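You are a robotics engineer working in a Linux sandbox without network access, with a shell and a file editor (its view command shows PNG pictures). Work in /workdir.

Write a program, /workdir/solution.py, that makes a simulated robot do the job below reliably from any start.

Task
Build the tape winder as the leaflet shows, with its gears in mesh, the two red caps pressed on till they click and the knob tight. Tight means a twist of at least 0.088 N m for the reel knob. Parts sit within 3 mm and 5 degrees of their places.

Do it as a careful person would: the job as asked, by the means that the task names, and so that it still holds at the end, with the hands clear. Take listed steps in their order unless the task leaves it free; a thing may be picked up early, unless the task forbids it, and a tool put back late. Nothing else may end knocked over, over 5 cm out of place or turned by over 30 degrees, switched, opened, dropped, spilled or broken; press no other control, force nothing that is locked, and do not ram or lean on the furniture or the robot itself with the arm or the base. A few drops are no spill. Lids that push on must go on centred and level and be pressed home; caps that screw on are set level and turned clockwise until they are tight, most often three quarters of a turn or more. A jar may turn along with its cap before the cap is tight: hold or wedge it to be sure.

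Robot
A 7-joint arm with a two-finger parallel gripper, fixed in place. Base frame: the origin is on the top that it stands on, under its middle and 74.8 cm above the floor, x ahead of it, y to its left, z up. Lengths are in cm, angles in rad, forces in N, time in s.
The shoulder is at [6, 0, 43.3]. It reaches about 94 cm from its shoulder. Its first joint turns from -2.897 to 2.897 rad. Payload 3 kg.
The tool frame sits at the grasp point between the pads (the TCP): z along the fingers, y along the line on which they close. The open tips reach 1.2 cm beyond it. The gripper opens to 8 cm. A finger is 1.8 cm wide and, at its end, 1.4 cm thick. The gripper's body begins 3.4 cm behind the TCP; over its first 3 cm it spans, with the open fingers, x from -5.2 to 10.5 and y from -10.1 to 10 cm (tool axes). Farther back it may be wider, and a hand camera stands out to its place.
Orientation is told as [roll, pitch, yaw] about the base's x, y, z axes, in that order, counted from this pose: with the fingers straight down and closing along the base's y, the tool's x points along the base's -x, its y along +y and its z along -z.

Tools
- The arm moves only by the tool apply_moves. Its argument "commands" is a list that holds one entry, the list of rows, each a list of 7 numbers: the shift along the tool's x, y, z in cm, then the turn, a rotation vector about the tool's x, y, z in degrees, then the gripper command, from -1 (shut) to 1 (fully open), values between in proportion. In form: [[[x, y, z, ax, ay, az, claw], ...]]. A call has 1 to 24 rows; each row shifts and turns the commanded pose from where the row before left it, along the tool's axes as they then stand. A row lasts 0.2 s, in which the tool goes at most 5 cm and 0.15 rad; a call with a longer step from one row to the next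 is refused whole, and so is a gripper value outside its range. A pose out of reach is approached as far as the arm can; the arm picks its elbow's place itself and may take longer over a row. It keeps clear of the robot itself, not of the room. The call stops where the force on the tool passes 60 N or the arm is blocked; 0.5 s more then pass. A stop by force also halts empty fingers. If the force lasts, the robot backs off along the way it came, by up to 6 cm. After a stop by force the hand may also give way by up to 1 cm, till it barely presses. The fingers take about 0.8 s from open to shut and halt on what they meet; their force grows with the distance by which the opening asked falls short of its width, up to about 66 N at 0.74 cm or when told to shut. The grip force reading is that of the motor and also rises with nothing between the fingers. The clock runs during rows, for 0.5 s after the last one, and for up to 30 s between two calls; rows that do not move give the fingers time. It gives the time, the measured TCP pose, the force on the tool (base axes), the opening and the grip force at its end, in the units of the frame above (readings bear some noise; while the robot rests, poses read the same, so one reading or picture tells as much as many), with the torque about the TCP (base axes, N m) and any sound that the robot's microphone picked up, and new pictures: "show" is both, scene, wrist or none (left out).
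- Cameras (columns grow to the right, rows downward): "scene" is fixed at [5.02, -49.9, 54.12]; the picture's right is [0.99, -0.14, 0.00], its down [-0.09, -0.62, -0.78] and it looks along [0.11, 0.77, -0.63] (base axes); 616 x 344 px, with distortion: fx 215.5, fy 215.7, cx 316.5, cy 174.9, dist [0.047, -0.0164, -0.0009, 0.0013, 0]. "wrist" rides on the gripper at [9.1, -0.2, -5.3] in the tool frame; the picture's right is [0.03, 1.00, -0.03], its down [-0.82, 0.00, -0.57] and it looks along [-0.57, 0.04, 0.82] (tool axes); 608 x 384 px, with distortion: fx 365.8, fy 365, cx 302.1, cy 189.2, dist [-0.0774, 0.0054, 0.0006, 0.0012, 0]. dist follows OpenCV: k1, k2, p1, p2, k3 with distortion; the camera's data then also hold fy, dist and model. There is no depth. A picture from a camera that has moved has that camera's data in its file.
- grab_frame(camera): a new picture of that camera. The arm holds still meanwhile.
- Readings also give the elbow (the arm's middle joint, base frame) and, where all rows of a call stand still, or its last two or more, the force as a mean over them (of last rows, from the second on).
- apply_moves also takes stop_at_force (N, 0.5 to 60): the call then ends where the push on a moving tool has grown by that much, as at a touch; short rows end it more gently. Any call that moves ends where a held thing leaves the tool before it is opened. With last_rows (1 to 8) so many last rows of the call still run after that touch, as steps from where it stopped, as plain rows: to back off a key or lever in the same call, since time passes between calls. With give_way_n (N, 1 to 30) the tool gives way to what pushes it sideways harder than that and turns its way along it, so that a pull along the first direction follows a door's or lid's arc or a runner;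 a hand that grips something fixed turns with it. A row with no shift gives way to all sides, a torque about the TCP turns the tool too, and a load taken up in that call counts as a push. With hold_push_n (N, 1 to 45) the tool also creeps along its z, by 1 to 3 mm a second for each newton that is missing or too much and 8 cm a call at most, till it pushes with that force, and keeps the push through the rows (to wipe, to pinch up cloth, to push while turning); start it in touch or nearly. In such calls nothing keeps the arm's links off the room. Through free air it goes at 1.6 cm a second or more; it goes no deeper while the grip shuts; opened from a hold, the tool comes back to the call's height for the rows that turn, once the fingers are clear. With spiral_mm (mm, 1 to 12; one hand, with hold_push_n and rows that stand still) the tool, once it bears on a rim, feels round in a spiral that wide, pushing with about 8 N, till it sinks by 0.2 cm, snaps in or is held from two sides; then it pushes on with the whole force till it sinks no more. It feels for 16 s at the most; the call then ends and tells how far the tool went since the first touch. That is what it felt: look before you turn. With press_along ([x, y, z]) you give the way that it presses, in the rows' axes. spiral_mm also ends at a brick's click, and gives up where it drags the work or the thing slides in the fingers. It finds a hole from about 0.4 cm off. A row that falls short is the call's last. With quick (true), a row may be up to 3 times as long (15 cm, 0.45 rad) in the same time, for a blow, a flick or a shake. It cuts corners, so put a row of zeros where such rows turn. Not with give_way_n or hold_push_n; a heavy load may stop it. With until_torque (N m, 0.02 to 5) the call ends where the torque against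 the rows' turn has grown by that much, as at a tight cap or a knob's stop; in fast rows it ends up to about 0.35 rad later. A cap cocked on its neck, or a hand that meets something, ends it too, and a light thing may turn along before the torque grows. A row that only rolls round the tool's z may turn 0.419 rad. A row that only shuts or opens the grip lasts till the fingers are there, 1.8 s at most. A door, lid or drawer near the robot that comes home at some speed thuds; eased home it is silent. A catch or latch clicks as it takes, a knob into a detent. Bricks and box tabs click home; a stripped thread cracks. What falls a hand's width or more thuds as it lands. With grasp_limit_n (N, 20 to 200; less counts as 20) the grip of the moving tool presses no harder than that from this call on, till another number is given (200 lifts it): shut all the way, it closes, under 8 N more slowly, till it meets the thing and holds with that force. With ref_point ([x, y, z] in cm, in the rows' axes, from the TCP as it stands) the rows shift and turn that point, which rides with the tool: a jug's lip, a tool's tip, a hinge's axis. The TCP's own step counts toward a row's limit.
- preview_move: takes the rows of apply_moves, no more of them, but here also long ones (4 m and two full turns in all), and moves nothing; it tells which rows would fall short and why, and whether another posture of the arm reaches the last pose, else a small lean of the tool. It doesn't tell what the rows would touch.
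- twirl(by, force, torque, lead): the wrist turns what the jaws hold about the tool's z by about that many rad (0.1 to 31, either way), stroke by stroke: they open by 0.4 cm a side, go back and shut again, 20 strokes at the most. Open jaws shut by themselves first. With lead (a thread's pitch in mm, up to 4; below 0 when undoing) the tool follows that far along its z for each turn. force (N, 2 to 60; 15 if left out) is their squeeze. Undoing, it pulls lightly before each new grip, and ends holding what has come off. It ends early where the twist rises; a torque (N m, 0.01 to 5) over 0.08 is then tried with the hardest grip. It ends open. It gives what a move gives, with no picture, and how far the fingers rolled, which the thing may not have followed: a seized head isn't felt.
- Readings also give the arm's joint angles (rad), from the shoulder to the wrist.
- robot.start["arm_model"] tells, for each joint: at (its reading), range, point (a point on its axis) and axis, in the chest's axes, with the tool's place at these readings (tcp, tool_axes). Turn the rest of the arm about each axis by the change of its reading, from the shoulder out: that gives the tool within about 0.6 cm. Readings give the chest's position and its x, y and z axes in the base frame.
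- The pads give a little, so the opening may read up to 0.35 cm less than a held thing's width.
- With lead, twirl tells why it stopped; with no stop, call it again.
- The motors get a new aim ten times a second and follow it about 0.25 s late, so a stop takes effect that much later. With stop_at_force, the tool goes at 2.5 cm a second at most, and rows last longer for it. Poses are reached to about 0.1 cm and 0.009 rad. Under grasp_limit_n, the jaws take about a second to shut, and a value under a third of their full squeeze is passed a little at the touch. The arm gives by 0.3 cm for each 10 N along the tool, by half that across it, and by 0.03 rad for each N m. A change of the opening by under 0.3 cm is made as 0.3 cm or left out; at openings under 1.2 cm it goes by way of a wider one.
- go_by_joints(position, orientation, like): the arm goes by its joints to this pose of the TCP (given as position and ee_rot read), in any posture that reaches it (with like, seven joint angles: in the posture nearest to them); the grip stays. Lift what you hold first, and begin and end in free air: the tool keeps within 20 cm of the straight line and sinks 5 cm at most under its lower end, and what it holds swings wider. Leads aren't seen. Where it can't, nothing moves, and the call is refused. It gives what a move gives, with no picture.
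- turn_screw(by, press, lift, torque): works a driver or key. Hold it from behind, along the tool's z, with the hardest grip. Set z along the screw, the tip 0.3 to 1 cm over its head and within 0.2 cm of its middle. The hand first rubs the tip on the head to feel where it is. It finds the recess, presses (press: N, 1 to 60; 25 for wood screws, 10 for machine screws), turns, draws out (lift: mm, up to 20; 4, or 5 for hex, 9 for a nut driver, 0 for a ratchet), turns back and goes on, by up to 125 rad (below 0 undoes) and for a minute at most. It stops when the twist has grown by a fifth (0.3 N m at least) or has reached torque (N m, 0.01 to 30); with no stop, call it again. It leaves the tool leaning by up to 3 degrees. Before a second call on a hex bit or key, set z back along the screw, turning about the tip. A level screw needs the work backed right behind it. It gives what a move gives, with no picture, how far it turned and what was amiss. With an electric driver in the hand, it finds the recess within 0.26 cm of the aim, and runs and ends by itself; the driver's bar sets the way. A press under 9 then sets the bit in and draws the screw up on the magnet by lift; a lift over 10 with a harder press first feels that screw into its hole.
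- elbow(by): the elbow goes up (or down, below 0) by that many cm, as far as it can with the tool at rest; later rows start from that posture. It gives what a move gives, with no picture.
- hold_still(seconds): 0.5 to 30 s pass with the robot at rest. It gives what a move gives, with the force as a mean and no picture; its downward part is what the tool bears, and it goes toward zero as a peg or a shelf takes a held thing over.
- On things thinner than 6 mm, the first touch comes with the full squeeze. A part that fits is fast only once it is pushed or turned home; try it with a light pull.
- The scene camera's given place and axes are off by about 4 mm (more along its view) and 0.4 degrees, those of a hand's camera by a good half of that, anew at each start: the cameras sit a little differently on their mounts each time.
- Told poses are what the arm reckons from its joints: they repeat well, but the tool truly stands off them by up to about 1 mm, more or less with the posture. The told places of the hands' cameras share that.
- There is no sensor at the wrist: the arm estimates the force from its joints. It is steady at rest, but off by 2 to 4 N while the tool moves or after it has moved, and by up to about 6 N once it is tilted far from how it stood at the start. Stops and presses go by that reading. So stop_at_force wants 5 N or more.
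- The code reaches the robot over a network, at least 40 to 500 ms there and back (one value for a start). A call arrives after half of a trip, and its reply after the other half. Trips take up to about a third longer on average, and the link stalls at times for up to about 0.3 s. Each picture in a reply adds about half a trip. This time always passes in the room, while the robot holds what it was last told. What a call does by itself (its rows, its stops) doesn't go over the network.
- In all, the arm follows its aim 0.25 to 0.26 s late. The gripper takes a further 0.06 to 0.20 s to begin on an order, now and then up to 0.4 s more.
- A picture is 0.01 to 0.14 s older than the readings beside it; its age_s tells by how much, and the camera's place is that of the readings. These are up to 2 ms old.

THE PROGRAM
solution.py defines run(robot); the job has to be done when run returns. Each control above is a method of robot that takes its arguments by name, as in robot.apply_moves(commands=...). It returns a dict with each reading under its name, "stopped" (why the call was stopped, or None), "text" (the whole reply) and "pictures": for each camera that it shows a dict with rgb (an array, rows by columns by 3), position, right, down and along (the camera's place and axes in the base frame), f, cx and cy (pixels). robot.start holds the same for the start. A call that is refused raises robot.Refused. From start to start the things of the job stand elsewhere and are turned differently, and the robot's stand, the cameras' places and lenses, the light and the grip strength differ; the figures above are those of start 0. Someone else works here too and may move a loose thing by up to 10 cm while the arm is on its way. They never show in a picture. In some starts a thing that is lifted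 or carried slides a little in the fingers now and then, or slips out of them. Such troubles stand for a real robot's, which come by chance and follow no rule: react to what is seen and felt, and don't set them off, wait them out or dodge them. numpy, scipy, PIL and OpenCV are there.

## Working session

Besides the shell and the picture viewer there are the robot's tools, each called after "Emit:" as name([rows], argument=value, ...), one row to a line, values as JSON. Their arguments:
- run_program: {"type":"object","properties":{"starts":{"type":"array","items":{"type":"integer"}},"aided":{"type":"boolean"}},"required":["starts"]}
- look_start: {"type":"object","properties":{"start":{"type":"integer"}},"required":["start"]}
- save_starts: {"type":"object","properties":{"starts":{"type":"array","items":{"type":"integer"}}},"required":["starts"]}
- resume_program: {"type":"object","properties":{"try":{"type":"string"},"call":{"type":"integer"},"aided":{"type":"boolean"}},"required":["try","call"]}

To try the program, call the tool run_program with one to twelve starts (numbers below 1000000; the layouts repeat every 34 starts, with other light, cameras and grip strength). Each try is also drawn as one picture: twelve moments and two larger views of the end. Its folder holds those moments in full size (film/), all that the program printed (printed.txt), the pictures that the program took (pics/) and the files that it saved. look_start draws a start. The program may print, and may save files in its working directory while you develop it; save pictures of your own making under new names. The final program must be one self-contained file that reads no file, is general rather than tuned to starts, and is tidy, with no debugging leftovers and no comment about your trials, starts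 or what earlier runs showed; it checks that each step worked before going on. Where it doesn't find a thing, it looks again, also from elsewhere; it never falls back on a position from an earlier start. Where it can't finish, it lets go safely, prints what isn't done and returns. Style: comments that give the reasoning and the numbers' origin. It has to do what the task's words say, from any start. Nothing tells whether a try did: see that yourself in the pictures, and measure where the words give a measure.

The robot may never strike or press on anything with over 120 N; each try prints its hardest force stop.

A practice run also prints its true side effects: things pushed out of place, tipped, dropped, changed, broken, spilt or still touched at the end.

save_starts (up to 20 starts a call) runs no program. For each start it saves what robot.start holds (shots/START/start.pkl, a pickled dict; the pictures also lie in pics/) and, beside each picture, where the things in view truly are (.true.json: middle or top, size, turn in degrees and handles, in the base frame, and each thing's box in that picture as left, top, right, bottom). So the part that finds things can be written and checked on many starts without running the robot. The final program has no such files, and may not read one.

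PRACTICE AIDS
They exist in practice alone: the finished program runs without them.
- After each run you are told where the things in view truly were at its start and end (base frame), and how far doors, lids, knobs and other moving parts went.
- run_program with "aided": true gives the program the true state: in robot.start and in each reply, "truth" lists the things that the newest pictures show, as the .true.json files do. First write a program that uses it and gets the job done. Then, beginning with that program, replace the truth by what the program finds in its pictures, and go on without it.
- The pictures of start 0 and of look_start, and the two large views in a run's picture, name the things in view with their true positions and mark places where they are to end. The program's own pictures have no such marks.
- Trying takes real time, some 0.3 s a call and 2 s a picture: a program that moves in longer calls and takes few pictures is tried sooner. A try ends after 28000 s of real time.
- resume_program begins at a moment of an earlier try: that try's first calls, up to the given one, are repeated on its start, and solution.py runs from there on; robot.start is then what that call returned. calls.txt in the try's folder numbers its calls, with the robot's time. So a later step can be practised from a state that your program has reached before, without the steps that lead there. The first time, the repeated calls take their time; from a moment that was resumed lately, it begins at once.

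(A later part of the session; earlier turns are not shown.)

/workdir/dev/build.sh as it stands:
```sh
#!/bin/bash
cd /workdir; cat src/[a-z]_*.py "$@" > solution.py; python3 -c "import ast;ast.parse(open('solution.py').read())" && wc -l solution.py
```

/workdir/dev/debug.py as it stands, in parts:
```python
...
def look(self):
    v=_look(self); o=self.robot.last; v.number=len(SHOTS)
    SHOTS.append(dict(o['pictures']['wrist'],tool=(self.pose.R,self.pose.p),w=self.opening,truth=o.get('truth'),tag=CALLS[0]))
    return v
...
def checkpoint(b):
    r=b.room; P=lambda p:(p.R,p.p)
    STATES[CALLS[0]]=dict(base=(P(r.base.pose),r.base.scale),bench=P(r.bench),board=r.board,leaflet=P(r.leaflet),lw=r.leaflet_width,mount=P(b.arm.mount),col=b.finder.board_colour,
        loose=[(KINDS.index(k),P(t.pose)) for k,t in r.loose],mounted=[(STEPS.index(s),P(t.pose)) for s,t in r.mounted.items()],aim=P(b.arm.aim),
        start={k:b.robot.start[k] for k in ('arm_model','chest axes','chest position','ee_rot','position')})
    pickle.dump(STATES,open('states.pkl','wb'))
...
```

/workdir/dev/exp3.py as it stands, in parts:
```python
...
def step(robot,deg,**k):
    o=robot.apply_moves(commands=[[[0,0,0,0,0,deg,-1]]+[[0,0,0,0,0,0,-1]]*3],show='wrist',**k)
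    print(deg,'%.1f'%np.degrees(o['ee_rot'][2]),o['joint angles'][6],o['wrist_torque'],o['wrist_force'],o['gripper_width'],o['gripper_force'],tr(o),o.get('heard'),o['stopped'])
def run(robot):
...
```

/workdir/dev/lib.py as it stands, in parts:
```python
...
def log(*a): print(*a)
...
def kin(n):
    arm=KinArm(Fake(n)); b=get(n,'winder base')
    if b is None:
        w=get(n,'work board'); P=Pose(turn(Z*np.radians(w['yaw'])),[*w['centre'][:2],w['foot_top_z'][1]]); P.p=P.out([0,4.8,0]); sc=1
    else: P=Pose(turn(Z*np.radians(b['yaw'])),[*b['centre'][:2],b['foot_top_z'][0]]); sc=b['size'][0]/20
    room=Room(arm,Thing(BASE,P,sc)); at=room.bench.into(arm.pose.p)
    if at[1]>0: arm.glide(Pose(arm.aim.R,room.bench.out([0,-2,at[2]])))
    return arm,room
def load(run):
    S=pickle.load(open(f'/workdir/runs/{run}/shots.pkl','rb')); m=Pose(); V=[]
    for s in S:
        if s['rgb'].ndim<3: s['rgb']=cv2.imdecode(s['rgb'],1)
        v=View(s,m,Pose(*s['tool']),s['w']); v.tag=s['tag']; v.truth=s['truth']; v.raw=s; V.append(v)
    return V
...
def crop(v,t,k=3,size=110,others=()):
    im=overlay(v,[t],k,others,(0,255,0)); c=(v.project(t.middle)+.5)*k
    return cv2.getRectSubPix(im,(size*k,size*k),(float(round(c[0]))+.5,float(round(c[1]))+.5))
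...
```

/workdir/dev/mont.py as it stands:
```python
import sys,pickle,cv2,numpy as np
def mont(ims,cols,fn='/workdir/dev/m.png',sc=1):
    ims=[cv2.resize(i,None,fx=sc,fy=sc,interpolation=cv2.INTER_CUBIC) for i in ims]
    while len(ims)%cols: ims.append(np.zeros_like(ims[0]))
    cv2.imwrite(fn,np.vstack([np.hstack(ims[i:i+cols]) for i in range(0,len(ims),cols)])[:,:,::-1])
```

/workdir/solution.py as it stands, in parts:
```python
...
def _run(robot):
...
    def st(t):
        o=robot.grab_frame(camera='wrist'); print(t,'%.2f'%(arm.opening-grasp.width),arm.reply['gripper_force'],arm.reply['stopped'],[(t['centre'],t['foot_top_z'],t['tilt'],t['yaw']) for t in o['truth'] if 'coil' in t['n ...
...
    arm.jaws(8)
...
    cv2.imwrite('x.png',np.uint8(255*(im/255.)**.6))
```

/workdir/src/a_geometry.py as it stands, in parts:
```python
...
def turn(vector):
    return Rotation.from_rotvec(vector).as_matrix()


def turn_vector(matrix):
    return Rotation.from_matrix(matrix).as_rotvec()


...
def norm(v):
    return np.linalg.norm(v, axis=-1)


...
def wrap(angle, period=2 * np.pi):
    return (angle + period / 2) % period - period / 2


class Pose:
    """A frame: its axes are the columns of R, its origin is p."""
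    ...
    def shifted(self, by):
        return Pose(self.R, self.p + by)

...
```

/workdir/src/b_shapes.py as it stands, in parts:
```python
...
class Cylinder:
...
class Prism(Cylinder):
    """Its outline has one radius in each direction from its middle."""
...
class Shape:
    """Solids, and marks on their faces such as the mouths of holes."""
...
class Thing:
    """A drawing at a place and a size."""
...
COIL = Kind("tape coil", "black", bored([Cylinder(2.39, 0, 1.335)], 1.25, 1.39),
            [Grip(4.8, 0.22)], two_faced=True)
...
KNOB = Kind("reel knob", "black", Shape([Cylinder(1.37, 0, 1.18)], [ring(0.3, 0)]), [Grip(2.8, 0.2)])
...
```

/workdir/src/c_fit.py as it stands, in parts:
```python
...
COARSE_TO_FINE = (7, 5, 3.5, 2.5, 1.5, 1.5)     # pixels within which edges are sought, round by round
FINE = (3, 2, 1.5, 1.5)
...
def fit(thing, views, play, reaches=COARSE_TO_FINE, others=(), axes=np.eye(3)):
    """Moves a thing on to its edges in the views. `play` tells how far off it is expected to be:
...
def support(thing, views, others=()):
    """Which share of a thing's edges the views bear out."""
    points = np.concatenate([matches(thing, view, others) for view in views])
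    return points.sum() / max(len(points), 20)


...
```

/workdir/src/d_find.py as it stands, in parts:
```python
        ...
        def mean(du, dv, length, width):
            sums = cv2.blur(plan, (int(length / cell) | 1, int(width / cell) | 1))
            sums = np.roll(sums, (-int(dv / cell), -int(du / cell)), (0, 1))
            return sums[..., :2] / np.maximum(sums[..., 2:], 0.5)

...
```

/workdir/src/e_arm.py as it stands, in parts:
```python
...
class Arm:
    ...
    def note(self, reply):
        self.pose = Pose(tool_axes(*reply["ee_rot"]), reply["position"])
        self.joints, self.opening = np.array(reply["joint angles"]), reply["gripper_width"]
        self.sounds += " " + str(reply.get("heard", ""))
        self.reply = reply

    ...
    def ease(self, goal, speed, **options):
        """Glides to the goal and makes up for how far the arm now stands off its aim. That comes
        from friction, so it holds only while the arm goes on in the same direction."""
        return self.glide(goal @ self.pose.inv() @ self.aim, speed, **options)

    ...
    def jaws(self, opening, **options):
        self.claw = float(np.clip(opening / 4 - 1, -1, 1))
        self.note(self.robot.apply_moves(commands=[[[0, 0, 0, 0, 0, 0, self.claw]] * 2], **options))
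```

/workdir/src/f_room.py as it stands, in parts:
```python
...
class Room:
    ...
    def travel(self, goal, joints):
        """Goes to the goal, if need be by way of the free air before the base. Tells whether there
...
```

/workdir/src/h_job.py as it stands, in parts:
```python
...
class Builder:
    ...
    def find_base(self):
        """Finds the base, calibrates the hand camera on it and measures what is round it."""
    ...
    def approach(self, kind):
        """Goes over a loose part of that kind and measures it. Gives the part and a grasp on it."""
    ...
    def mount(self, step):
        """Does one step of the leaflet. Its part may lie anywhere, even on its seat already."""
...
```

View /tmp/a.png

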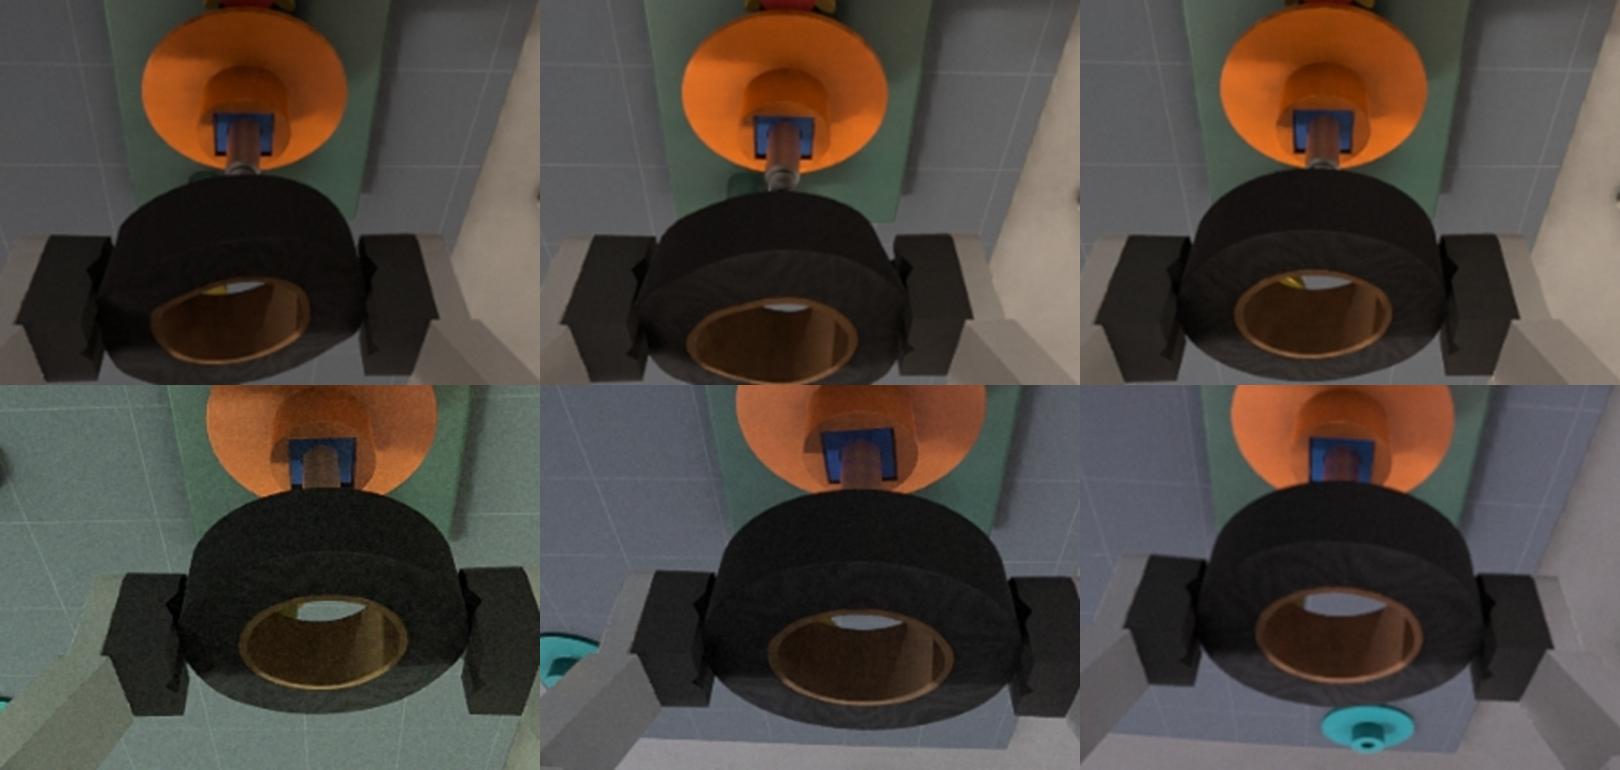

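```bash
cd /workdir && cat > dev/exp4.py <<'EOF'

def _run(robot):
    b=Builder(robot); b.find_base(); arm=b.arm; ims=[]
    part,grasp=b.approach(COIL); checkpoint(b)
    b.room.travel(grasp.before,grasp.joints)
    def st(t):
        o=robot.grab_frame(camera='wrist'); print(t,'%.2f'%(arm.opening-grasp.width),arm.reply['gripper_force'],arm.reply['stopped'],[(t['centre'],t['foot_top_z'],t['tilt'],t['yaw']) for t in o['truth'] if 'coil' in t['name']])
        im=o['pictures']['wrist']['rgb'][200:,150:450].copy(); cv2.putText(im,t,(5,20),0,.6,(255,255,0),2); ims.append(im)
    for h in (0.04,0.25,0.45,0.65):
        arm.jaws(grasp.width+1)
        arm.ease(grasp.tool.shifted(Z*(h-0.2+0.5)),2); arm.ease(grasp.tool.shifted(Z*(h-0.2)),1)
        print('h',h,arm.pose.p-grasp.tool.p,arm.reply['wrist_force'])
        for d in (0,0.06,0.12,0.2,0.35,0.6):
            arm.jaws(grasp.width+.7,grasp_limit_n=200); arm.jaws(grasp.width-d); f=arm.reply['gripper_force']; arm.note(robot.hold_still(seconds=3)); st('h%.2f d%.2f f%.1f'%(h,d,f))
    arm.jaws(8)
    im=np.vstack([np.hstack(ims[k:k+6]) for k in (0,6,12,18)])[...,::-1]
    cv2.imwrite('x.png',np.uint8(255*(im/255.)**.6))
EOF
dev/build.sh dev/debug.py dev/exp4.py
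```

```text
1708 solution.py
```

Emit:
run_program(starts=[22,1], aided=true)

```text
start 22: the program ran to its end; ended at 255 s after 142 calls; force stops 0; side effects: none; picture: runs/020_start22/film.png
truly, at the start (base frame, cm): large gear middle [29.6, -29.0, 2.0], turned 121.0 degrees; idler gear middle [9.9, -41.4, 0.0], turned 38.0 degrees; reel gear middle [17.2, -35.4, 2.3], turned 43.0 degrees; crank middle [23.8, -23.0, 2.1], turned 8.0 degrees; lower flange middle [35.8, -71.0, 1.2], turned -50.0 degrees; label tape coil middle [17.0, -48.6, 1.1], turned 111.0 degrees; upper flange middle [54.5, -68.1, 1.0], turned 133.0 degrees; guide roller middle [47.1, -53.5, 1.5], turned 12.0 degrees; spindle cap middle [21.0, -32.6, 1.0], turned 26.0 degrees; spindle cap middle [30.1, -52.5, 1.0], turned -148.0 degrees; reel knob middle [21.0, -52.7, 1.1], turned -15.0 degrees; leaflet middle [54.5, -24.6, 12.4], turned -73.0 degrees; winder base middle [35.4, -44.3, 4.1], turned -59.0 degrees; work board middle [31.5, -46.6, 0.0], turned -59.0 degrees
truly, at the end (base frame, cm): idler gear middle [9.9, -41.4, 0.0], turned 38.0 degrees; lower flange middle [35.8, -71.0, 1.2], turned -50.0 degrees; label tape coil middle [17.2, -48.7, 1.1], turned 118.0 degrees; upper flange middle [54.5, -68.1, 1.0], turned 133.0 degrees; guide roller middle [47.1, -53.5, 1.5], turned 12.0 degrees; reel knob middle [21.0, -52.7, 1.1], turned -15.0 degrees; work board middle [31.5, -46.6, 0.0], turned -59.0 degrees; winder base middle [35.4, -44.3, 4.1], turned -59.0 degrees; leaflet middle [54.5, -24.6, 12.4], turned -73.0 degrees
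h 0.04 [-0.04 -0.07 -0.12] [-0.5, 0.5, 0.9]
h0.04 d0.00 f0.1 0.01 0.1 None [([17.0, -48.6, 1.1], [0.4, 1.8], 0, 111.0)]
h0.04 d0.06 f0.5 -0.07 0.2 None [([17.0, -48.6, 1.1], [0.4, 1.8], 2, 111.0)]
h0.04 d0.12 f0.9 -0.13 0.7 None [([17.0, -48.6, 1.3], [0.4, 2.1], 1, 111.0)]
h0.04 d0.20 f0.4 -0.22 0.5 None [([17.0, -48.6, 1.4], [0.4, 2.4], 2, 112.0)]
h0.04 d0.35 f0.6 -0.30 0.4 None [([17.0, -48.6, 1.5], [0.4, 2.6], 5, 112.0)]
h0.04 d0.60 f0.9 -0.57 1.5 None [([17.0, -48.6, 2.0], [0.7, 3.3], 12, 114.0)]
h 0.25 [-0.02  0.04  0.11] [-0.1, -0.5, 0.3]
h0.25 d0.00 f0.2 0.01 0.0 None [([17.0, -48.6, 1.1], [0.4, 1.8], 0, 114.0)]
h0.25 d0.06 f1.5 -0.03 1.7 None [([17.1, -48.6, 1.1], [0.4, 1.8], 0, 114.0)]
h0.25 d0.12 f0.5 -0.11 0.5 None [([17.1, -48.6, 1.2], [0.4, 2.1], 1, 114.0)]
h0.25 d0.20 f0.9 -0.20 0.7 None [([17.1, -48.7, 1.4], [0.4, 2.4], 5, 114.0)]
h0.25 d0.35 f1.0 -0.39 1.0 None [([17.1, -48.7, 1.7], [0.5, 2.8], 7, 115.0)]
h0.25 d0.60 f0.9 -0.55 0.9 None [([17.1, -48.7, 2.0], [0.7, 3.4], 10, 116.0)]
h 0.45 [-0.05 -0.01  0.2 ] [0.0, 0.5, 1.4]
h0.45 d0.00 f0.1 0.03 0.0 None [([17.1, -48.8, 1.1], [0.4, 1.8], 0, 116.0)]
h0.45 d0.06 f1.2 -0.03 1.3 None [([17.1, -48.8, 1.1], [0.4, 1.8], 0, 116.0)]
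h0.45 d0.12 f0.8 -0.11 0.5 None [([17.1, -48.8, 1.2], [0.3, 2.1], 1, 116.0)]
h0.45 d0.20 f0.1 -0.20 0.2 None [([17.1, -48.8, 1.3], [0.4, 2.3], 2, 116.0)]
h0.45 d0.35 f0.6 -0.39 0.5 None [([17.1, -48.8, 1.7], [0.6, 2.8], 4, 116.0)]
h0.45 d0.60 f1.0 -0.55 1.2 None [([17.1, -48.9, 2.0], [0.7, 3.3], 8, 117.0)]
h 0.65 [0.05 0.02 0.44] [-0.2, -0.5, 1.5]
h0.65 d0.00 f0.2 0.03 0.0 None [([17.2, -48.8, 1.1], [0.4, 1.8], 0, 117.0)]
h0.65 d0.06 f1.6 -0.01 1.0 None [([17.2, -48.8, 1.1], [0.4, 1.8], 0, 117.0)]
h0.65 d0.12 f0.6 -0.09 0.3 None [([17.2, -48.8, 1.2], [0.3, 2.1], 1, 117.0)]
h0.65 d0.20 f0.2 -0.20 0.2 None [([17.2, -48.8, 1.3], [0.4, 2.2], 1, 117.0)]
h0.65 d0.35 f1.2 -0.36 0.7 None [([17.2, -48.8, 1.6], [0.5, 2.6], 3, 117.0)]
h0.65 d0.60 f1.8 -0.74 1.5 None [([17.2, -48.8, 2.2], [0.9, 3.5], 5, 117.0)]

start 1: the program ran to its end; ended at 302 s after 142 calls; force stops 0; side effects: the hand isn't clear of winder roller; picture: runs/020_start1/film.png
truly, at the start (base frame, cm): large gear middle [24.6, 20.3, 2.2], turned 78.0 degrees; idler gear middle [40.0, -0.7, 1.0], turned -92.0 degrees; reel gear middle [76.2, 29.2, 2.5], turned 72.0 degrees; crank middle [34.5, 11.1, 2.3], turned 156.0 degrees; lower flange middle [83.2, 34.0, 1.3], turned 43.0 degrees; label tape coil middle [72.5, 10.0, 1.1], turned 134.0 degrees; upper flange middle [79.8, 11.5, 1.1], turned 22.0 degrees; guide roller middle [71.2, 17.5, 1.6], turned -33.0 degrees; spindle cap middle [38.3, 6.8, 1.1], turned 116.0 degrees; spindle cap middle [46.5, 11.9, 1.1], turned -58.0 degrees; reel knob middle [54.7, 8.0, 1.2], turned 129.0 degrees; leaflet middle [44.3, 45.3, 13.7], turned 6.0 degrees
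truly, at the end (base frame, cm): large gear middle [24.6, 20.3, 2.2], turned 78.0 degrees; idler gear middle [40.0, -0.7, 1.0], turned -92.0 degrees; crank middle [34.5, 11.1, 2.3], turned 156.0 degrees; label tape coil middle [72.4, 9.9, 1.1], turned 130.0 degrees; upper flange middle [79.8, 11.5, 1.1], turned 22.0 degrees; guide roller middle [71.2, 17.5, 1.6], turned -33.0 degrees; spindle cap middle [38.3, 6.8, 1.1], turned 116.0 degrees; spindle cap middle [46.5, 11.9, 1.1], turned -58.0 degrees; reel knob middle [54.7, 8.0, 1.2], turned 129.0 degrees; work board middle [53.6, 16.0, 0.0], turned 9.0 degrees; winder base middle [52.9, 20.8, 4.4], turned 9.0 degrees; orange t-shirt middle [104.1, 30.0, 1.8], its own corners (two of the hem, then the upper outer ends) [[107.1, 25.4, -0.1], [103.4, 30.3, -0.2], [109.7, 34.2, -0.3], [93.4, 23.9, -0.3]], the middle of its top edge [99.9, 34.0, -0.2], 22% lying open; leaflet middle [44.3, 45.3, 13.7], turned 6.0 degrees
h 0.04 [ 0.    0.03 -0.17] [1.4, -0.3, -0.4]
h0.04 d0.00 f0.1 0.04 0.0 None [([72.5, 10.0, 1.1], [0.4, 1.9], 0, 134.0)]
h0.04 d0.06 f2.1 0.01 2.2 None [([72.5, 10.0, 1.2], [0.4, 1.9], 1, 134.0)]
h0.04 d0.12 f3.1 -0.02 2.4 None [([72.5, 10.0, 1.2], [0.4, 1.9], 1, 134.0)]
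h0.04 d0.20 f1.1 -0.19 0.7 None [([72.6, 10.0, 1.5], [0.4, 2.5], 1, 134.0)]
h0.04 d0.35 f1.0 -0.39 0.7 None [([72.6, 10.1, 1.6], [0.4, 2.8], 1, 134.0)]
h0.04 d0.60 f1.6 -0.77 2.0 None [([72.5, 10.0, 2.0], [0.6, 3.4], 4, 137.0)]
h 0.25 [ 0.   -0.04  0.06] [0.5, -0.3, 1.3]
h0.25 d0.00 f0.1 0.04 0.0 None [([72.6, 9.9, 1.1], [0.4, 1.9], 0, 133.0)]
h0.25 d0.06 f2.7 0.01 2.9 None [([72.6, 9.9, 1.1], [0.4, 1.9], 0, 133.0)]
h0.25 d0.12 f3.6 0.01 3.6 None [([72.6, 9.9, 1.1], [0.4, 1.9], 0, 133.0)]
h0.25 d0.20 f6.6 -0.02 7.0 None [([72.5, 10.0, 1.2], [0.4, 1.9], 0, 133.0)]
h0.25 d0.35 f2.0 -0.31 0.9 None [([72.5, 10.0, 1.7], [0.5, 2.9], 4, 134.0)]
h0.25 d0.60 f1.5 -0.57 1.0 None [([72.7, 10.0, 1.9], [0.5, 3.2], 6, 135.0)]
h 0.45 [-0.01 -0.    0.26] [-1.2, -1.8, -1.1]
h0.45 d0.00 f0.0 0.04 0.1 None [([72.5, 10.0, 1.1], [0.4, 1.9], 0, 133.0)]
h0.45 d0.06 f2.1 -0.02 1.8 None [([72.5, 10.0, 1.1], [0.4, 1.9], 0, 133.0)]
h0.45 d0.12 f2.7 -0.02 2.9 None [([72.5, 10.0, 1.2], [0.4, 1.9], 0, 133.0)]
h0.45 d0.20 f0.7 -0.19 0.5 None [([72.5, 10.0, 1.5], [0.4, 2.5], 1, 133.0)]
h0.45 d0.35 f1.5 -0.45 1.6 None [([72.5, 10.0, 1.7], [0.5, 2.9], 0, 134.0)]
h0.45 d0.60 f1.7 -0.77 2.1 None [([72.5, 10.0, 2.0], [0.7, 3.4], 2, 134.0)]
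h 0.65 [-0.01  0.11  0.39] [2.2, -2.3, -2.6]
h0.65 d0.00 f0.0 0.04 0.0 None [([72.4, 10.0, 1.1], [0.4, 1.9], 0, 131.0)]
h0.65 d0.06 f1.7 -0.02 1.5 None [([72.4, 10.0, 1.2], [0.4, 1.9], 0, 131.0)]
h0.65 d0.12 f0.7 -0.10 0.0 None [([72.4, 10.0, 1.3], [0.4, 2.3], 0, 131.0)]
h0.65 d0.20 f0.7 -0.16 1.2 None [([72.4, 9.9, 1.4], [0.4, 2.4], 1, 131.0)]
h0.65 d0.35 f1.1 -0.34 0.7 None [([72.4, 9.9, 1.6], [0.4, 2.8], 2, 131.0)]
h0.65 d0.60 f1.5 -0.77 1.4 None [([72.5, 10.0, 2.0], [0.7, 3.3], 2, 132.0)]
```

```bash
cd /workdir && grep stock runs/017_start1/log.txt | head -16; grep -h "stock.*knob" runs/017_start{6,7,13,18,22}/log.txt | grep "^\[[0-9][0-9]\]"; cat dev/lib.py | head -50; python3 - <<'EOF'
import pickle,cv2,numpy as np
T=[]
for r,tags in (('017_start7',(395,)),('017_start6',(431,)),('017_start13',(377,440))):
    S=pickle.load(open(f'/workdir/runs/{r}/shots.pkl','rb'))
    for s in S:
        if s['tag'] in tags:
            im=cv2.imdecode(s['rgb'],1)[...,::-1]
            T.append(cv2.resize(im[214:384,210:390],None,fx=2.2,fy=2.2,interpolation=cv2.INTER_CUBIC))
            print(r,s['tag'],s['w'],s['tool'][1],[t for t in s['truth'] if 'knob' in t['name']])
cv2.imwrite('/tmp/a.png',np.uint8(255*(np.hstack(T)/255.)**.55))
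EOF
```

```text
[26]   stock  large gear 0.563 [24.64 20.17  2.24] 0.151
[26]   stock  idler gear 0.591 [40.   -0.71  0.97] 1.390
[26]   stock  red cap 0.753 [38.28  6.71  0.97] 0.054
[26]   stock  red cap 0.745 [46.46 11.81  1.  ] 0.046
[26]   stock  crank 0.547 [34.51 10.97  2.21] 0.073
[26]   stock  guide roller 0.631 [71.14 17.48  1.56] 0.186
[26]   stock  lower flange 0.715 [83.23 34.08  1.09] 0.463
[26]   stock  tape coil 0.755 [72.53  9.99  1.1 ] 0.197
[26]   stock  upper flange 0.771 [79.85 11.5   1.04] 0.308
[26]   stock THOROUGH reel gear 0.467 [76.14 29.16  2.48] 0.420
[26]   stock THOROUGH reel knob 0.677 [ 7.12 12.35 -1.74] 40.925
[354]   stock  upper flange 0.742 [79.88 11.44  1.1 ] 0.123
[354]   stock THOROUGH tape coil 0.678 [103.62   2.96   1.01] 80.862
[354]   stock THOROUGH reel knob 0.438 [10.55 23.86  2.05] 90.101
[369]   stock  upper flange 0.770 [79.81 11.44  1.04] 0.031
[369]   stock THOROUGH tape coil 0.657 [ 6.94 18.41  0.58] 43.217
[26]   stock THOROUGH reel knob 0.661 [11.95 -3.24  1.83] 50.411
[25]   stock  reel knob 0.526 [ 33.6  -42.16   1.  ] 0.367
[25]   stock  reel knob 0.531 [42.53 12.46  0.72] 0.809
[29]   stock  reel knob 0.556 [ 25.05 -29.72   1.48] 0.347
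[26]   stock  reel knob 0.502 [ 20.97 -52.73   0.9 ] 0.660
import glob,pickle,time,sys
for _f in sorted(glob.glob('/workdir/src/[a-z]_*.py')): exec(compile(open(_f).read(),_f,'exec'))
from mont import mont
def log(*a): print(*a)
def show(*a): pass
def checkpoint(*a): pass
np.set_printoptions(precision=2,suppress=True,linewidth=170)
class Fake:
    class Refused(Exception): pass
    def __init__(s,n): s.start=pickle.load(open(f'/workdir/shots/{n if n<36 else n%34}/start.pkl','rb'))
L=pickle.load(open('/workdir/dev/layouts.pkl','rb'))
def get(s,n): return next((t for t in L[s%34].values() if t['name']==n),None)
class KinArm(Arm):
    log=False
    def glide(s,goal,speed=0,**k):
        (q,),(ok,)=s.linkage.postures([goal],near=s.joints)
        if s.log and norm(goal.p-s.aim.p)>0: print('glide',goal.p,ok)
        if ok: s.joints=q; s.aim=s.pose=goal
        return ok
    def swing(s,goal,q):
        if s.log: print('swing',goal.p,q)
        s.joints=q; s.aim=s.pose=goal; return True
    def look(s): return None
    def jaws(s,o,**k): s.opening=o
def kin(n):
    arm=KinArm(Fake(n)); b=get(n,'winder base')
    if b is None:
        w=get(n,'work board'); P=Pose(turn(Z*np.radians(w['yaw'])),[*w['centre'][:2],w['foot_top_z'][1]]); P.p=P.out([0,4.8,0]); sc=1
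    else: P=Pose(turn(Z*np.radians(b['yaw'])),[*b['centre'][:2],b['foot_top_z'][0]]); sc=b['size'][0]/20
    room=Room(arm,Thing(BASE,P,sc)); at=room.bench.into(arm.pose.p)
    if at[1]>0: arm.glide(Pose(arm.aim.R,room.bench.out([0,-2,at[2]])))
    return arm,room
def load(run):
    S=pickle.load(open(f'/workdir/runs/{run}/shots.pkl','rb')); m=Pose(); V=[]
    for s in S:
        if s['rgb'].ndim<3: s['rgb']=cv2.imdecode(s['rgb'],1)
        v=View(s,m,Pose(*s['tool']),s['w']); v.tag=s['tag']; v.truth=s['truth']; v.raw=s; V.append(v)
    return V
def overlay(v,things,k=2,others=(),col=(255,0,255)):
    im=cv2.resize(v.rgb,None,fx=k,fy=k,interpolation=cv2.INTER_CUBIC)
    for t in things:
        for x,y in (v.project(t.seen_edges(v,others)[0])+.5)*k-.5: im[int(round(y)),int(round(x))]=col
    return im
def crop(v,t,k=3,size=110,others=()):
    im=overlay(v,[t],k,others,(0,255,0)); c=(v.project(t.middle)+.5)*k
    return cv2.getRectSubPix(im,(size*k,size*k),(float(round(c[0]))+.5,float(round(c[1]))+.5))
NAMES={'large gear':LARGE_GEAR,'idler gear':IDLER,'reel gear':REEL_GEAR,'crank':CRANK,'lower flange':LOWER_FLANGE,'label tape coil':COIL,'upper flange':UPPER_FLANGE,'guide roller':ROLLER,'spindle cap':CAP,'reel knob':KNOB}
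def truths(V,sc):
    D={}
    for v in V:
017_start7 395 2.54 [ 40.67 -31.15  10.29] [{'name': 'reel knob', 'centre': [40.6, -31.1, 9.6], 'size': [2.7, 2.7, 1.3], 'yaw': -21.0, 'tilt': 0, 'foot_top_z': [8.9, 10.2]}]
017_start6 431 2.86 [55.06 15.1  11.39] [{'name': 'reel knob', 'centre': [55.1, 15.1, 10.3], 'size': [3.0, 3.0, 1.5], 'yaw': -28.0, 'tilt': 0, 'foot_top_z': [9.6, 11.1]}]
017_start13 377 2.82 [50.64 22.76 10.84] [{'name': 'reel knob', 'centre': [50.7, 22.8, 10.1], 'size': [2.9, 2.9, 1.5], 'yaw': 84.0, 'tilt': 5, 'foot_top_z': [9.2, 11.0]}]
017_start13 440 2.82 [55.45 10.26 10.95] [{'name': 'reel knob', 'centre': [55.5, 10.3, 10.2], 'size': [2.9, 2.9, 1.5], 'yaw': 50.0, 'tilt': 0, 'foot_top_z': [9.5, 10.9]}]
```

View /tmp/a.png

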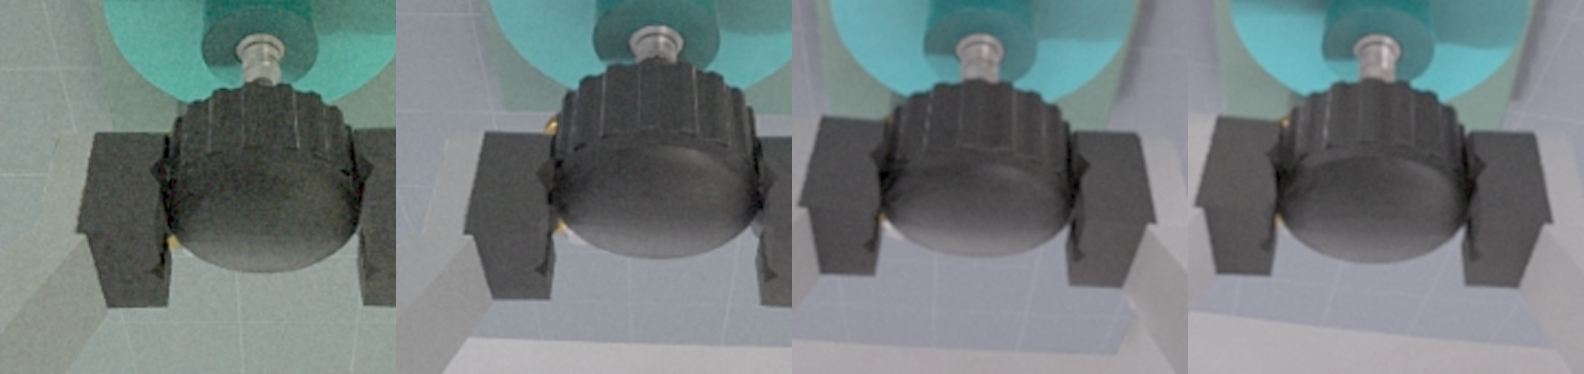

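```bash
cd /workdir/dev && sed -n 50,70p lib.py; cat t10.py | head -40; cat >> lib.py <<'EOF'
def state(run,call=1e9):
    S=pickle.load(open(f'/workdir/runs/{run}/states.pkl','rb')); return S[max(c for c in S if c<=call)]
def loadc(run):
    V=load(run); S=state(run); V[0].mount.R,V[0].mount.p=S['mount']; return V,S
EOF
cat > t14.py <<'EOF'
from lib import *
T=[];D=[]
for r in ('017_start6','017_start7','017_start13','017_start22'):
    V,S=loadc(r); sc=S['base'][1]; z=S['bench'][1][2]
    L_=[l for l in open(f'/workdir/runs/{r}/log.txt')]; k=[i for i,l in enumerate(L_) if l.endswith('] reel knob\n')][0]
    for l in L_[k:]:
        if ' close ' in l:
            tag=int(l[1:l.index(']')]); i=[v.tag for v in V].index(tag); vs=V[i-1:i+1]
            t=[t for t in vs[0].truth if 'knob' in t['name']]
            if not t or t[0]['tilt']>1 or t[0]['centre'][2]>3: continue
            t=t[0]; th=Thing(KNOB.shape,Pose(turn(Z*np.radians(t['yaw'])),[*t['centre'][:2],z]),sc)
            if norm(th.middle-vs[0].tool.p)>12: continue
            th=fit(th,vs,(.3,.3,.001,.001,.001,.001)); print(r,tag,t,th.pose.p,support(th,vs),sc); D.append((th,vs))
            T+=[crop(v,th,4,95) for v in vs]
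cv2.imwrite('/tmp/a.png',np.uint8(255*(np.vstack([np.hstack(T[:4]),np.hstack(T[4:8])])[...,::-1]/255.)**.55))
EOF
python3 t14.py
```

```text
    for v in V:
        for t in v.truth or []:
            if t['name'] in NAMES and not any(k[0]==t['name'] and norm(np.array(k[1])-t['centre'])<1 for k in D): D[t['name'],tuple(t['centre'])]=t
    out=[]
    for t in D.values():
        k=NAMES[t['name']]; P=Pose(turn(Z*np.radians(t['yaw'])),t['centre']); P.p=P.out(-k.shape.middle*sc)
        out.append((k,Thing(k.shape,P,sc),t))
    return sorted(out,key=lambda o:KINDS.index(o[0]))
def calibrated(r):
    V=load(r); R,p,s,mR,mp=pickle.load(open('/workdir/dev/calib.pkl','rb'))[r]; V[0].mount.R,V[0].mount.p=mR,mp
    return V,Thing(BASE,Pose(R,p),s)
RUNS=list(pickle.load(open('/workdir/dev/calib.pkl','rb')))
from lib import *
def setup(r,nv=12):
    V,b=calibrated(r); n=int(r.split('start')[1]); room=Room(KinArm(Fake(n)),b); V=V[:nv]; room.bench=Pose(turn(Z*b.pose.yaw),b.pose.p)
    room.board,col=measure_board(V,room.bench); _,room.leaflet,room.leaflet_width=measure_leaflet(V,room.bench)
    return V,room,Finder(room,col)
if __name__=='__main__':
  import lib
  for r in RUNS[int(sys.argv[1])::2]:
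    V,room,F=setup(r); T=truths(V,room.base.scale); t0=time.time(); out=[]
    lib.log=lambda *a: out.append(a)
    F.take_stock(V[:int(sys.argv[2])])
    print(r,'%.0fs'%(time.time()-t0),len(out),' '.join('%s%s %.2f d%.1f;'%(a[1],a[2][:5],a[3],10*min(norm(t.middle-a[4]) for k,t,_ in T if k.name==a[2])) for a in out),flush=True)
017_start6 417 {'name': 'reel knob', 'centre': [48.9, 6.1, 1.3], 'size': [3.0, 3.0, 1.5], 'yaw': 49.0, 'tilt': 0, 'foot_top_z': [0.5, 2.1]} [48.91  6.12  0.55] 0.4425634695953791 1.0754967390521246
017_start7 382 {'name': 'reel knob', 'centre': [33.6, -42.1, 1.1], 'size': [2.7, 2.7, 1.3], 'yaw': 31.0, 'tilt': 0, 'foot_top_z': [0.4, 1.7]} [ 33.64 -42.2    0.36] 0.46273022153527343 0.9528087043108681
017_start13 363 {'name': 'reel knob', 'centre': [42.6, 12.4, 0.9], 'size': [2.9, 2.9, 1.5], 'yaw': 134.0, 'tilt': 0, 'foot_top_z': [0.1, 1.6]} [42.58 12.47  0.1 ] 0.3642863483911976 1.0484394549929472
017_start13 427 {'name': 'reel knob', 'centre': [59.5, 24.4, 0.8], 'size': [2.9, 2.9, 1.5], 'yaw': 76.0, 'tilt': 0, 'foot_top_z': [0.1, 1.6]} [59.49 24.4   0.1 ] 0.372099999580121 1.0484394549929472
017_start22 553 {'name': 'reel knob', 'centre': [21.0, -52.7, 1.1], 'size': [2.6, 2.6, 1.3], 'yaw': -15.0, 'tilt': 0, 'foot_top_z': [0.4, 1.7]} [ 21.   -52.78   0.35] 0.3091284659054818 0.9329176402844713
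```

View /tmp/a.png

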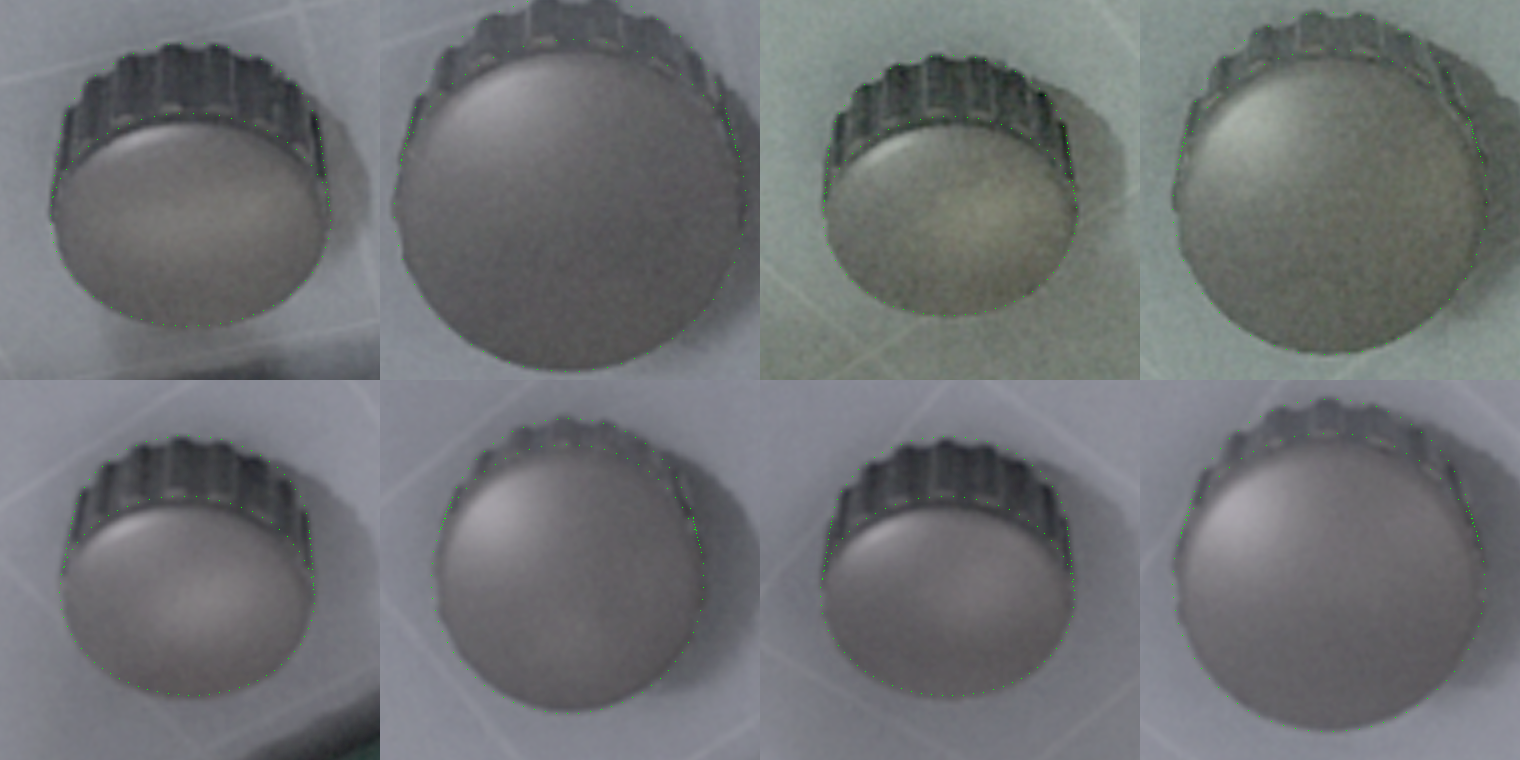

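```bash
cd /workdir/dev && cat >> t14.py <<'EOF'
H=[]
for r,tag,down in (('017_start7',395,0),('017_start6',431,.38),('017_start13',440,0)):
    V,S=loadc(r); v=[v for v in V if v.tag==tag][0]; sc=S['base'][1]
    H.append((v,Pose(np.eye(3),v.tool.p-Z*(1.2+.2*sc+down)),sc))
def ev(shape,name):
    s=[];
    for th,vs in D:
        t=fit(Thing(shape,th.pose,th.scale),vs,(.3,.3,.06,.01,.01,.001),FINE); s.append([support(t,vs),t.pose.p[2]-th.pose.p[2]])
    h=[]
    for v,P,sc in H:
        t=fit(Thing(shape,P,sc),[v],(0.06,0.1,0.1,0.005,0.05,0.05),(9,)+COARSE_TO_FINE,axes=v.tool.R)
        d=(t.pose.p-P.p)@v.tool.R; h.append(np.array([support(t,[v]),d[0],d[2],np.degrees(turn_vector(t.pose.R)@v.tool.R)[1]]))
    print(name,np.mean(s,0),*h)
for r,z0,z1 in itertools.product((1.28,1.31,1.34,1.37),(0,),(1.12,1.18,1.24,1.3)):
    ev(Shape([Cylinder(r,z0,z1)]),(r,z0,z1))
for r1,r2,z1 in itertools.product((1.34,1.38),(1.27,1.3,1.33),(1.18,1.24,1.3)):
    ev(Shape([Cylinder(r1,0,0.001),Cylinder(r2,0.001,z1)]),(r1,r2,z1))
EOF
python3 t14.py | tail -34
```

```text
(1.28, 0, 1.12) [0.27 0.09] [ 0.32  0.02 -0.13 -6.78] [ 0.29  0.02 -0.19 -6.73] [ 0.38  0.02 -0.16 -6.11]
(1.28, 0, 1.18) [0.29 0.09] [ 0.36  0.02 -0.09 -6.72] [ 0.33  0.04 -0.14 -6.39] [ 0.4  -0.04 -0.1  -1.2 ]
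(1.28, 0, 1.24) [0.3  0.07] [ 0.37  0.03 -0.04 -6.47] [ 0.34  0.03 -0.09 -3.54] [ 0.41 -0.01 -0.05 -1.07]
(1.28, 0, 1.3) [0.3  0.05] [ 0.38  0.03  0.01 -4.87] [ 0.37  0.02 -0.04 -1.4 ] [ 0.47 -0.02  0.01 -1.07]
(1.31, 0, 1.12) [0.33 0.14] [ 0.41  0.03 -0.13 -5.88] [ 0.41  0.01 -0.17 -5.73] [ 0.44 -0.   -0.13 -5.04]
(1.31, 0, 1.18) [0.36 0.11] [ 0.44  0.01 -0.07 -5.21] [ 0.46  0.01 -0.11 -5.51] [ 0.34 -0.03 -0.09 -0.12]
(1.31, 0, 1.24) [0.38 0.08] [ 0.43  0.03 -0.02 -4.92] [ 0.41 -0.01 -0.06 -2.95] [ 0.39  0.   -0.05 -0.02]
(1.31, 0, 1.3) [0.4  0.04] [ 0.42  0.02  0.03 -4.08] [ 0.4  -0.   -0.02 -0.65] [ 0.42  0.    0.01 -0.04]
(1.34, 0, 1.12) [0.32 0.14] [ 0.45 -0.   -0.09 -4.87] [ 0.44 -0.01 -0.14 -4.81] [ 0.42 -0.02 -0.11 -4.16]
(1.34, 0, 1.18) [0.35 0.12] [ 0.44  0.   -0.04 -4.74] [ 0.42 -0.   -0.09 -4.68] [ 0.28 -0.01 -0.1   0.61]
(1.34, 0, 1.24) [0.39 0.08] [ 0.45  0.    0.01 -3.98] [ 0.34 -0.   -0.07 -0.22] [ 0.38  0.   -0.04  0.79]
(1.34, 0, 1.3) [0.4  0.03] [ 0.41 -0.    0.06 -3.58] [ 0.38 -0.01 -0.01  0.06] [ 0.4  -0.01  0.02  0.73]
(1.37, 0, 1.12) [0.41 0.1 ] [ 0.45 -0.02 -0.07 -4.04] [ 0.39 -0.01 -0.13 -4.08] [ 0.35 -0.03 -0.1  -2.02]
(1.37, 0, 1.18) [0.43 0.06] [ 0.45 -0.01 -0.02 -3.89] [ 0.42 -0.01 -0.07 -3.83] [ 0.3  -0.   -0.09  1.45]
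(1.37, 0, 1.24) [0.41 0.01] [ 0.42 -0.02  0.03 -2.46] [ 0.33  0.   -0.07  0.83] [ 0.36 -0.01 -0.03  1.44]
(1.37, 0, 1.3) [ 0.38 -0.04] [ 0.35 -0.01  0.05  0.13] [ 0.34 -0.   -0.    0.96] [ 0.4  -0.03  0.04  1.46]
(1.34, 1.27, 1.18) [0.27 0.11] [ 0.33  0.03 -0.1  -6.53] [ 0.31  0.04 -0.15 -5.91] [ 0.39  0.03 -0.14 -1.7 ]
(1.34, 1.27, 1.24) [0.3  0.12] [ 0.35  0.04 -0.06 -3.71] [ 0.37  0.03 -0.11 -1.86] [ 0.43 -0.   -0.06 -1.37]
(1.34, 1.27, 1.3) [0.32 0.09] [ 0.38  0.03 -0.01 -2.07] [ 0.37  0.05 -0.06 -1.61] [ 0.45 -0.02  0.01 -1.32]
(1.34, 1.3, 1.18) [0.33 0.16] [ 0.39  0.03 -0.08 -5.65] [ 0.37  0.03 -0.13 -5.76] [ 0.36 -0.01 -0.09 -2.58]
(1.34, 1.3, 1.24) [0.36 0.12] [ 0.39  0.02 -0.03 -4.29] [ 0.35  0.   -0.08 -1.72] [ 0.39  0.   -0.05 -0.37]
(1.34, 1.3, 1.3) [0.38 0.07] [ 0.38  0.01  0.02 -1.69] [ 0.37  0.03 -0.04 -0.82] [ 0.43 -0.02  0.02 -0.39]
(1.34, 1.33, 1.18) [0.35 0.16] [ 0.36  0.02 -0.06 -4.99] [ 0.34  0.02 -0.1  -5.02] [ 0.37  0.   -0.07 -3.12]
(1.34, 1.33, 1.24) [0.39 0.12] [ 0.37  0.01 -0.   -3.74] [ 0.34  0.01 -0.05 -3.33] [ 0.36  0.03 -0.06  0.52]
(1.34, 1.33, 1.3) [0.4  0.06] [ 0.34  0.01  0.03 -1.32] [ 0.33  0.02 -0.02 -0.19] [0.4  0.   0.02 0.53]
(1.38, 1.27, 1.18) [0.32 0.1 ] [ 0.32  0.03 -0.11 -4.27] [ 0.37  0.02 -0.16 -2.75] [ 0.44 -0.01 -0.12 -1.46]
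(1.38, 1.27, 1.24) [0.34 0.1 ] [ 0.36  0.02 -0.06 -1.98] [ 0.39 -0.   -0.1  -1.73] [ 0.47 -0.02 -0.05 -1.42]
(1.38, 1.27, 1.3) [0.34 0.05] [ 0.36  0.01 -0.01 -0.44] [ 0.42 -0.02 -0.03 -1.76] [ 0.4  -0.07  0.03 -0.83]
(1.38, 1.3, 1.18) [0.39 0.13] [ 0.38  0.02 -0.08 -4.64] [ 0.38  0.01 -0.13 -3.96] [ 0.42 -0.01 -0.11 -0.64]
(1.38, 1.3, 1.24) [0.41 0.09] [ 0.39  0.01 -0.04 -2.18] [ 0.39 -0.01 -0.08 -0.9 ] [ 0.44 -0.02 -0.04 -0.48]
(1.38, 1.3, 1.3) [0.4  0.03] [ 0.41 -0.01  0.02 -1.09] [ 0.43 -0.02 -0.01 -0.87] [ 0.41 -0.08  0.05 -0.4 ]
(1.38, 1.33, 1.18) [0.4 0.1] [ 0.42  0.01 -0.06 -3.98] [ 0.43 -0.   -0.1  -4.49] [ 0.38  0.   -0.1   0.21]
(1.38, 1.33, 1.24) [0.41 0.05] [ 0.38 -0.01 -0.   -2.78] [ 0.35 -0.   -0.07 -0.09] [ 0.4  -0.01 -0.03  0.44]
(1.38, 1.33, 1.3) [ 0.39 -0.01] [ 0.39 -0.01  0.04 -0.39] [ 0.39 -0.01 -0.01 -0.06] [ 0.38 -0.07  0.05  0.42]
```

```bash
cd /workdir/dev && python3 - <<'EOF'
s=open('t14.py').read(); s=s[:s.index('def ev(')]
s+='''
def ribs(n,ro,ri,w):
    return np.array([[r*np.cos(at+a*np.pi/n),r*np.sin(at+a*np.pi/n)] for at in np.arange(n)*2*np.pi/n for r,a in ((ri,-w-.12),(ro,-w+.12),(ro,w-.12),(ri,w+.12))])
def ev(shape,name,n):
    s=[];Y_=[]
    sp=[Pose(turn(Z*a*2*np.pi/n/3)) for a in range(3)]
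    for th,vs in D:
        t=max((fit(Thing(shape,th.pose@q,th.scale),vs,(.3,.3,.06,.01,.01,.2),FINE) for q in sp),key=lambda t:support(t,vs)); s.append([support(t,vs),t.pose.p[2]-th.pose.p[2]]); Y_.append(np.degrees(wrap(t.pose.yaw-th.pose.yaw,2*np.pi/n)))
    h=[]
    for v,P,sc in H:
        t=max((fit(Thing(shape,P@q,sc),[v],(0.06,0.1,0.1,0.005,0.05,0.05),(9,)+COARSE_TO_FINE,axes=v.tool.R) for q in sp),key=lambda t:support(t,[v]))
        d=(t.pose.p-P.p)@v.tool.R; h.append(np.array([support(t,[v]),d[0],d[2],np.degrees(np.cross(Z,t.pose.R[:,2])@v.tool.R)[1]]))
    print(name,np.mean(s,0),np.round(Y_),*h)
for n in (12,14,16,18):
    ev(Shape([Prism(ribs(n,1.4,1.31,.5),0,1.12),Cylinder(1.33,1.12,1.28)]),n,n)
'''
open('t14.py','w').write(s)
EOF
python3 t14.py | tail -4
```

```text
12 [ 0.35 -0.  ] [ 12.  12. -12.  11.  -3.] [ 0.3  -0.02  0.04 -2.03] [ 0.28 -0.01 -0.02 -1.4 ] [ 0.26 -0.02  0.01  0.45]
14 [0.35 0.  ] [ 8. -1. -7.  9. -3.] [ 0.3  -0.    0.03 -2.14] [ 0.27 -0.04  0.   -1.62] [ 0.25 -0.02  0.01  0.29]
16 [0.33 0.  ] [-7. -7. -6.  9. -2.] [ 0.32 -0.03  0.04 -1.11] [ 0.28 -0.02 -0.01 -1.31] [ 0.27 -0.01  0.    0.13]
18 [0.37 0.  ] [-6. -7. -6. -7. -7.] [ 0.39 -0.02  0.03 -0.79] [ 0.38 -0.03 -0.01 -0.76] [ 0.34 -0.05  0.02  0.24]
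```

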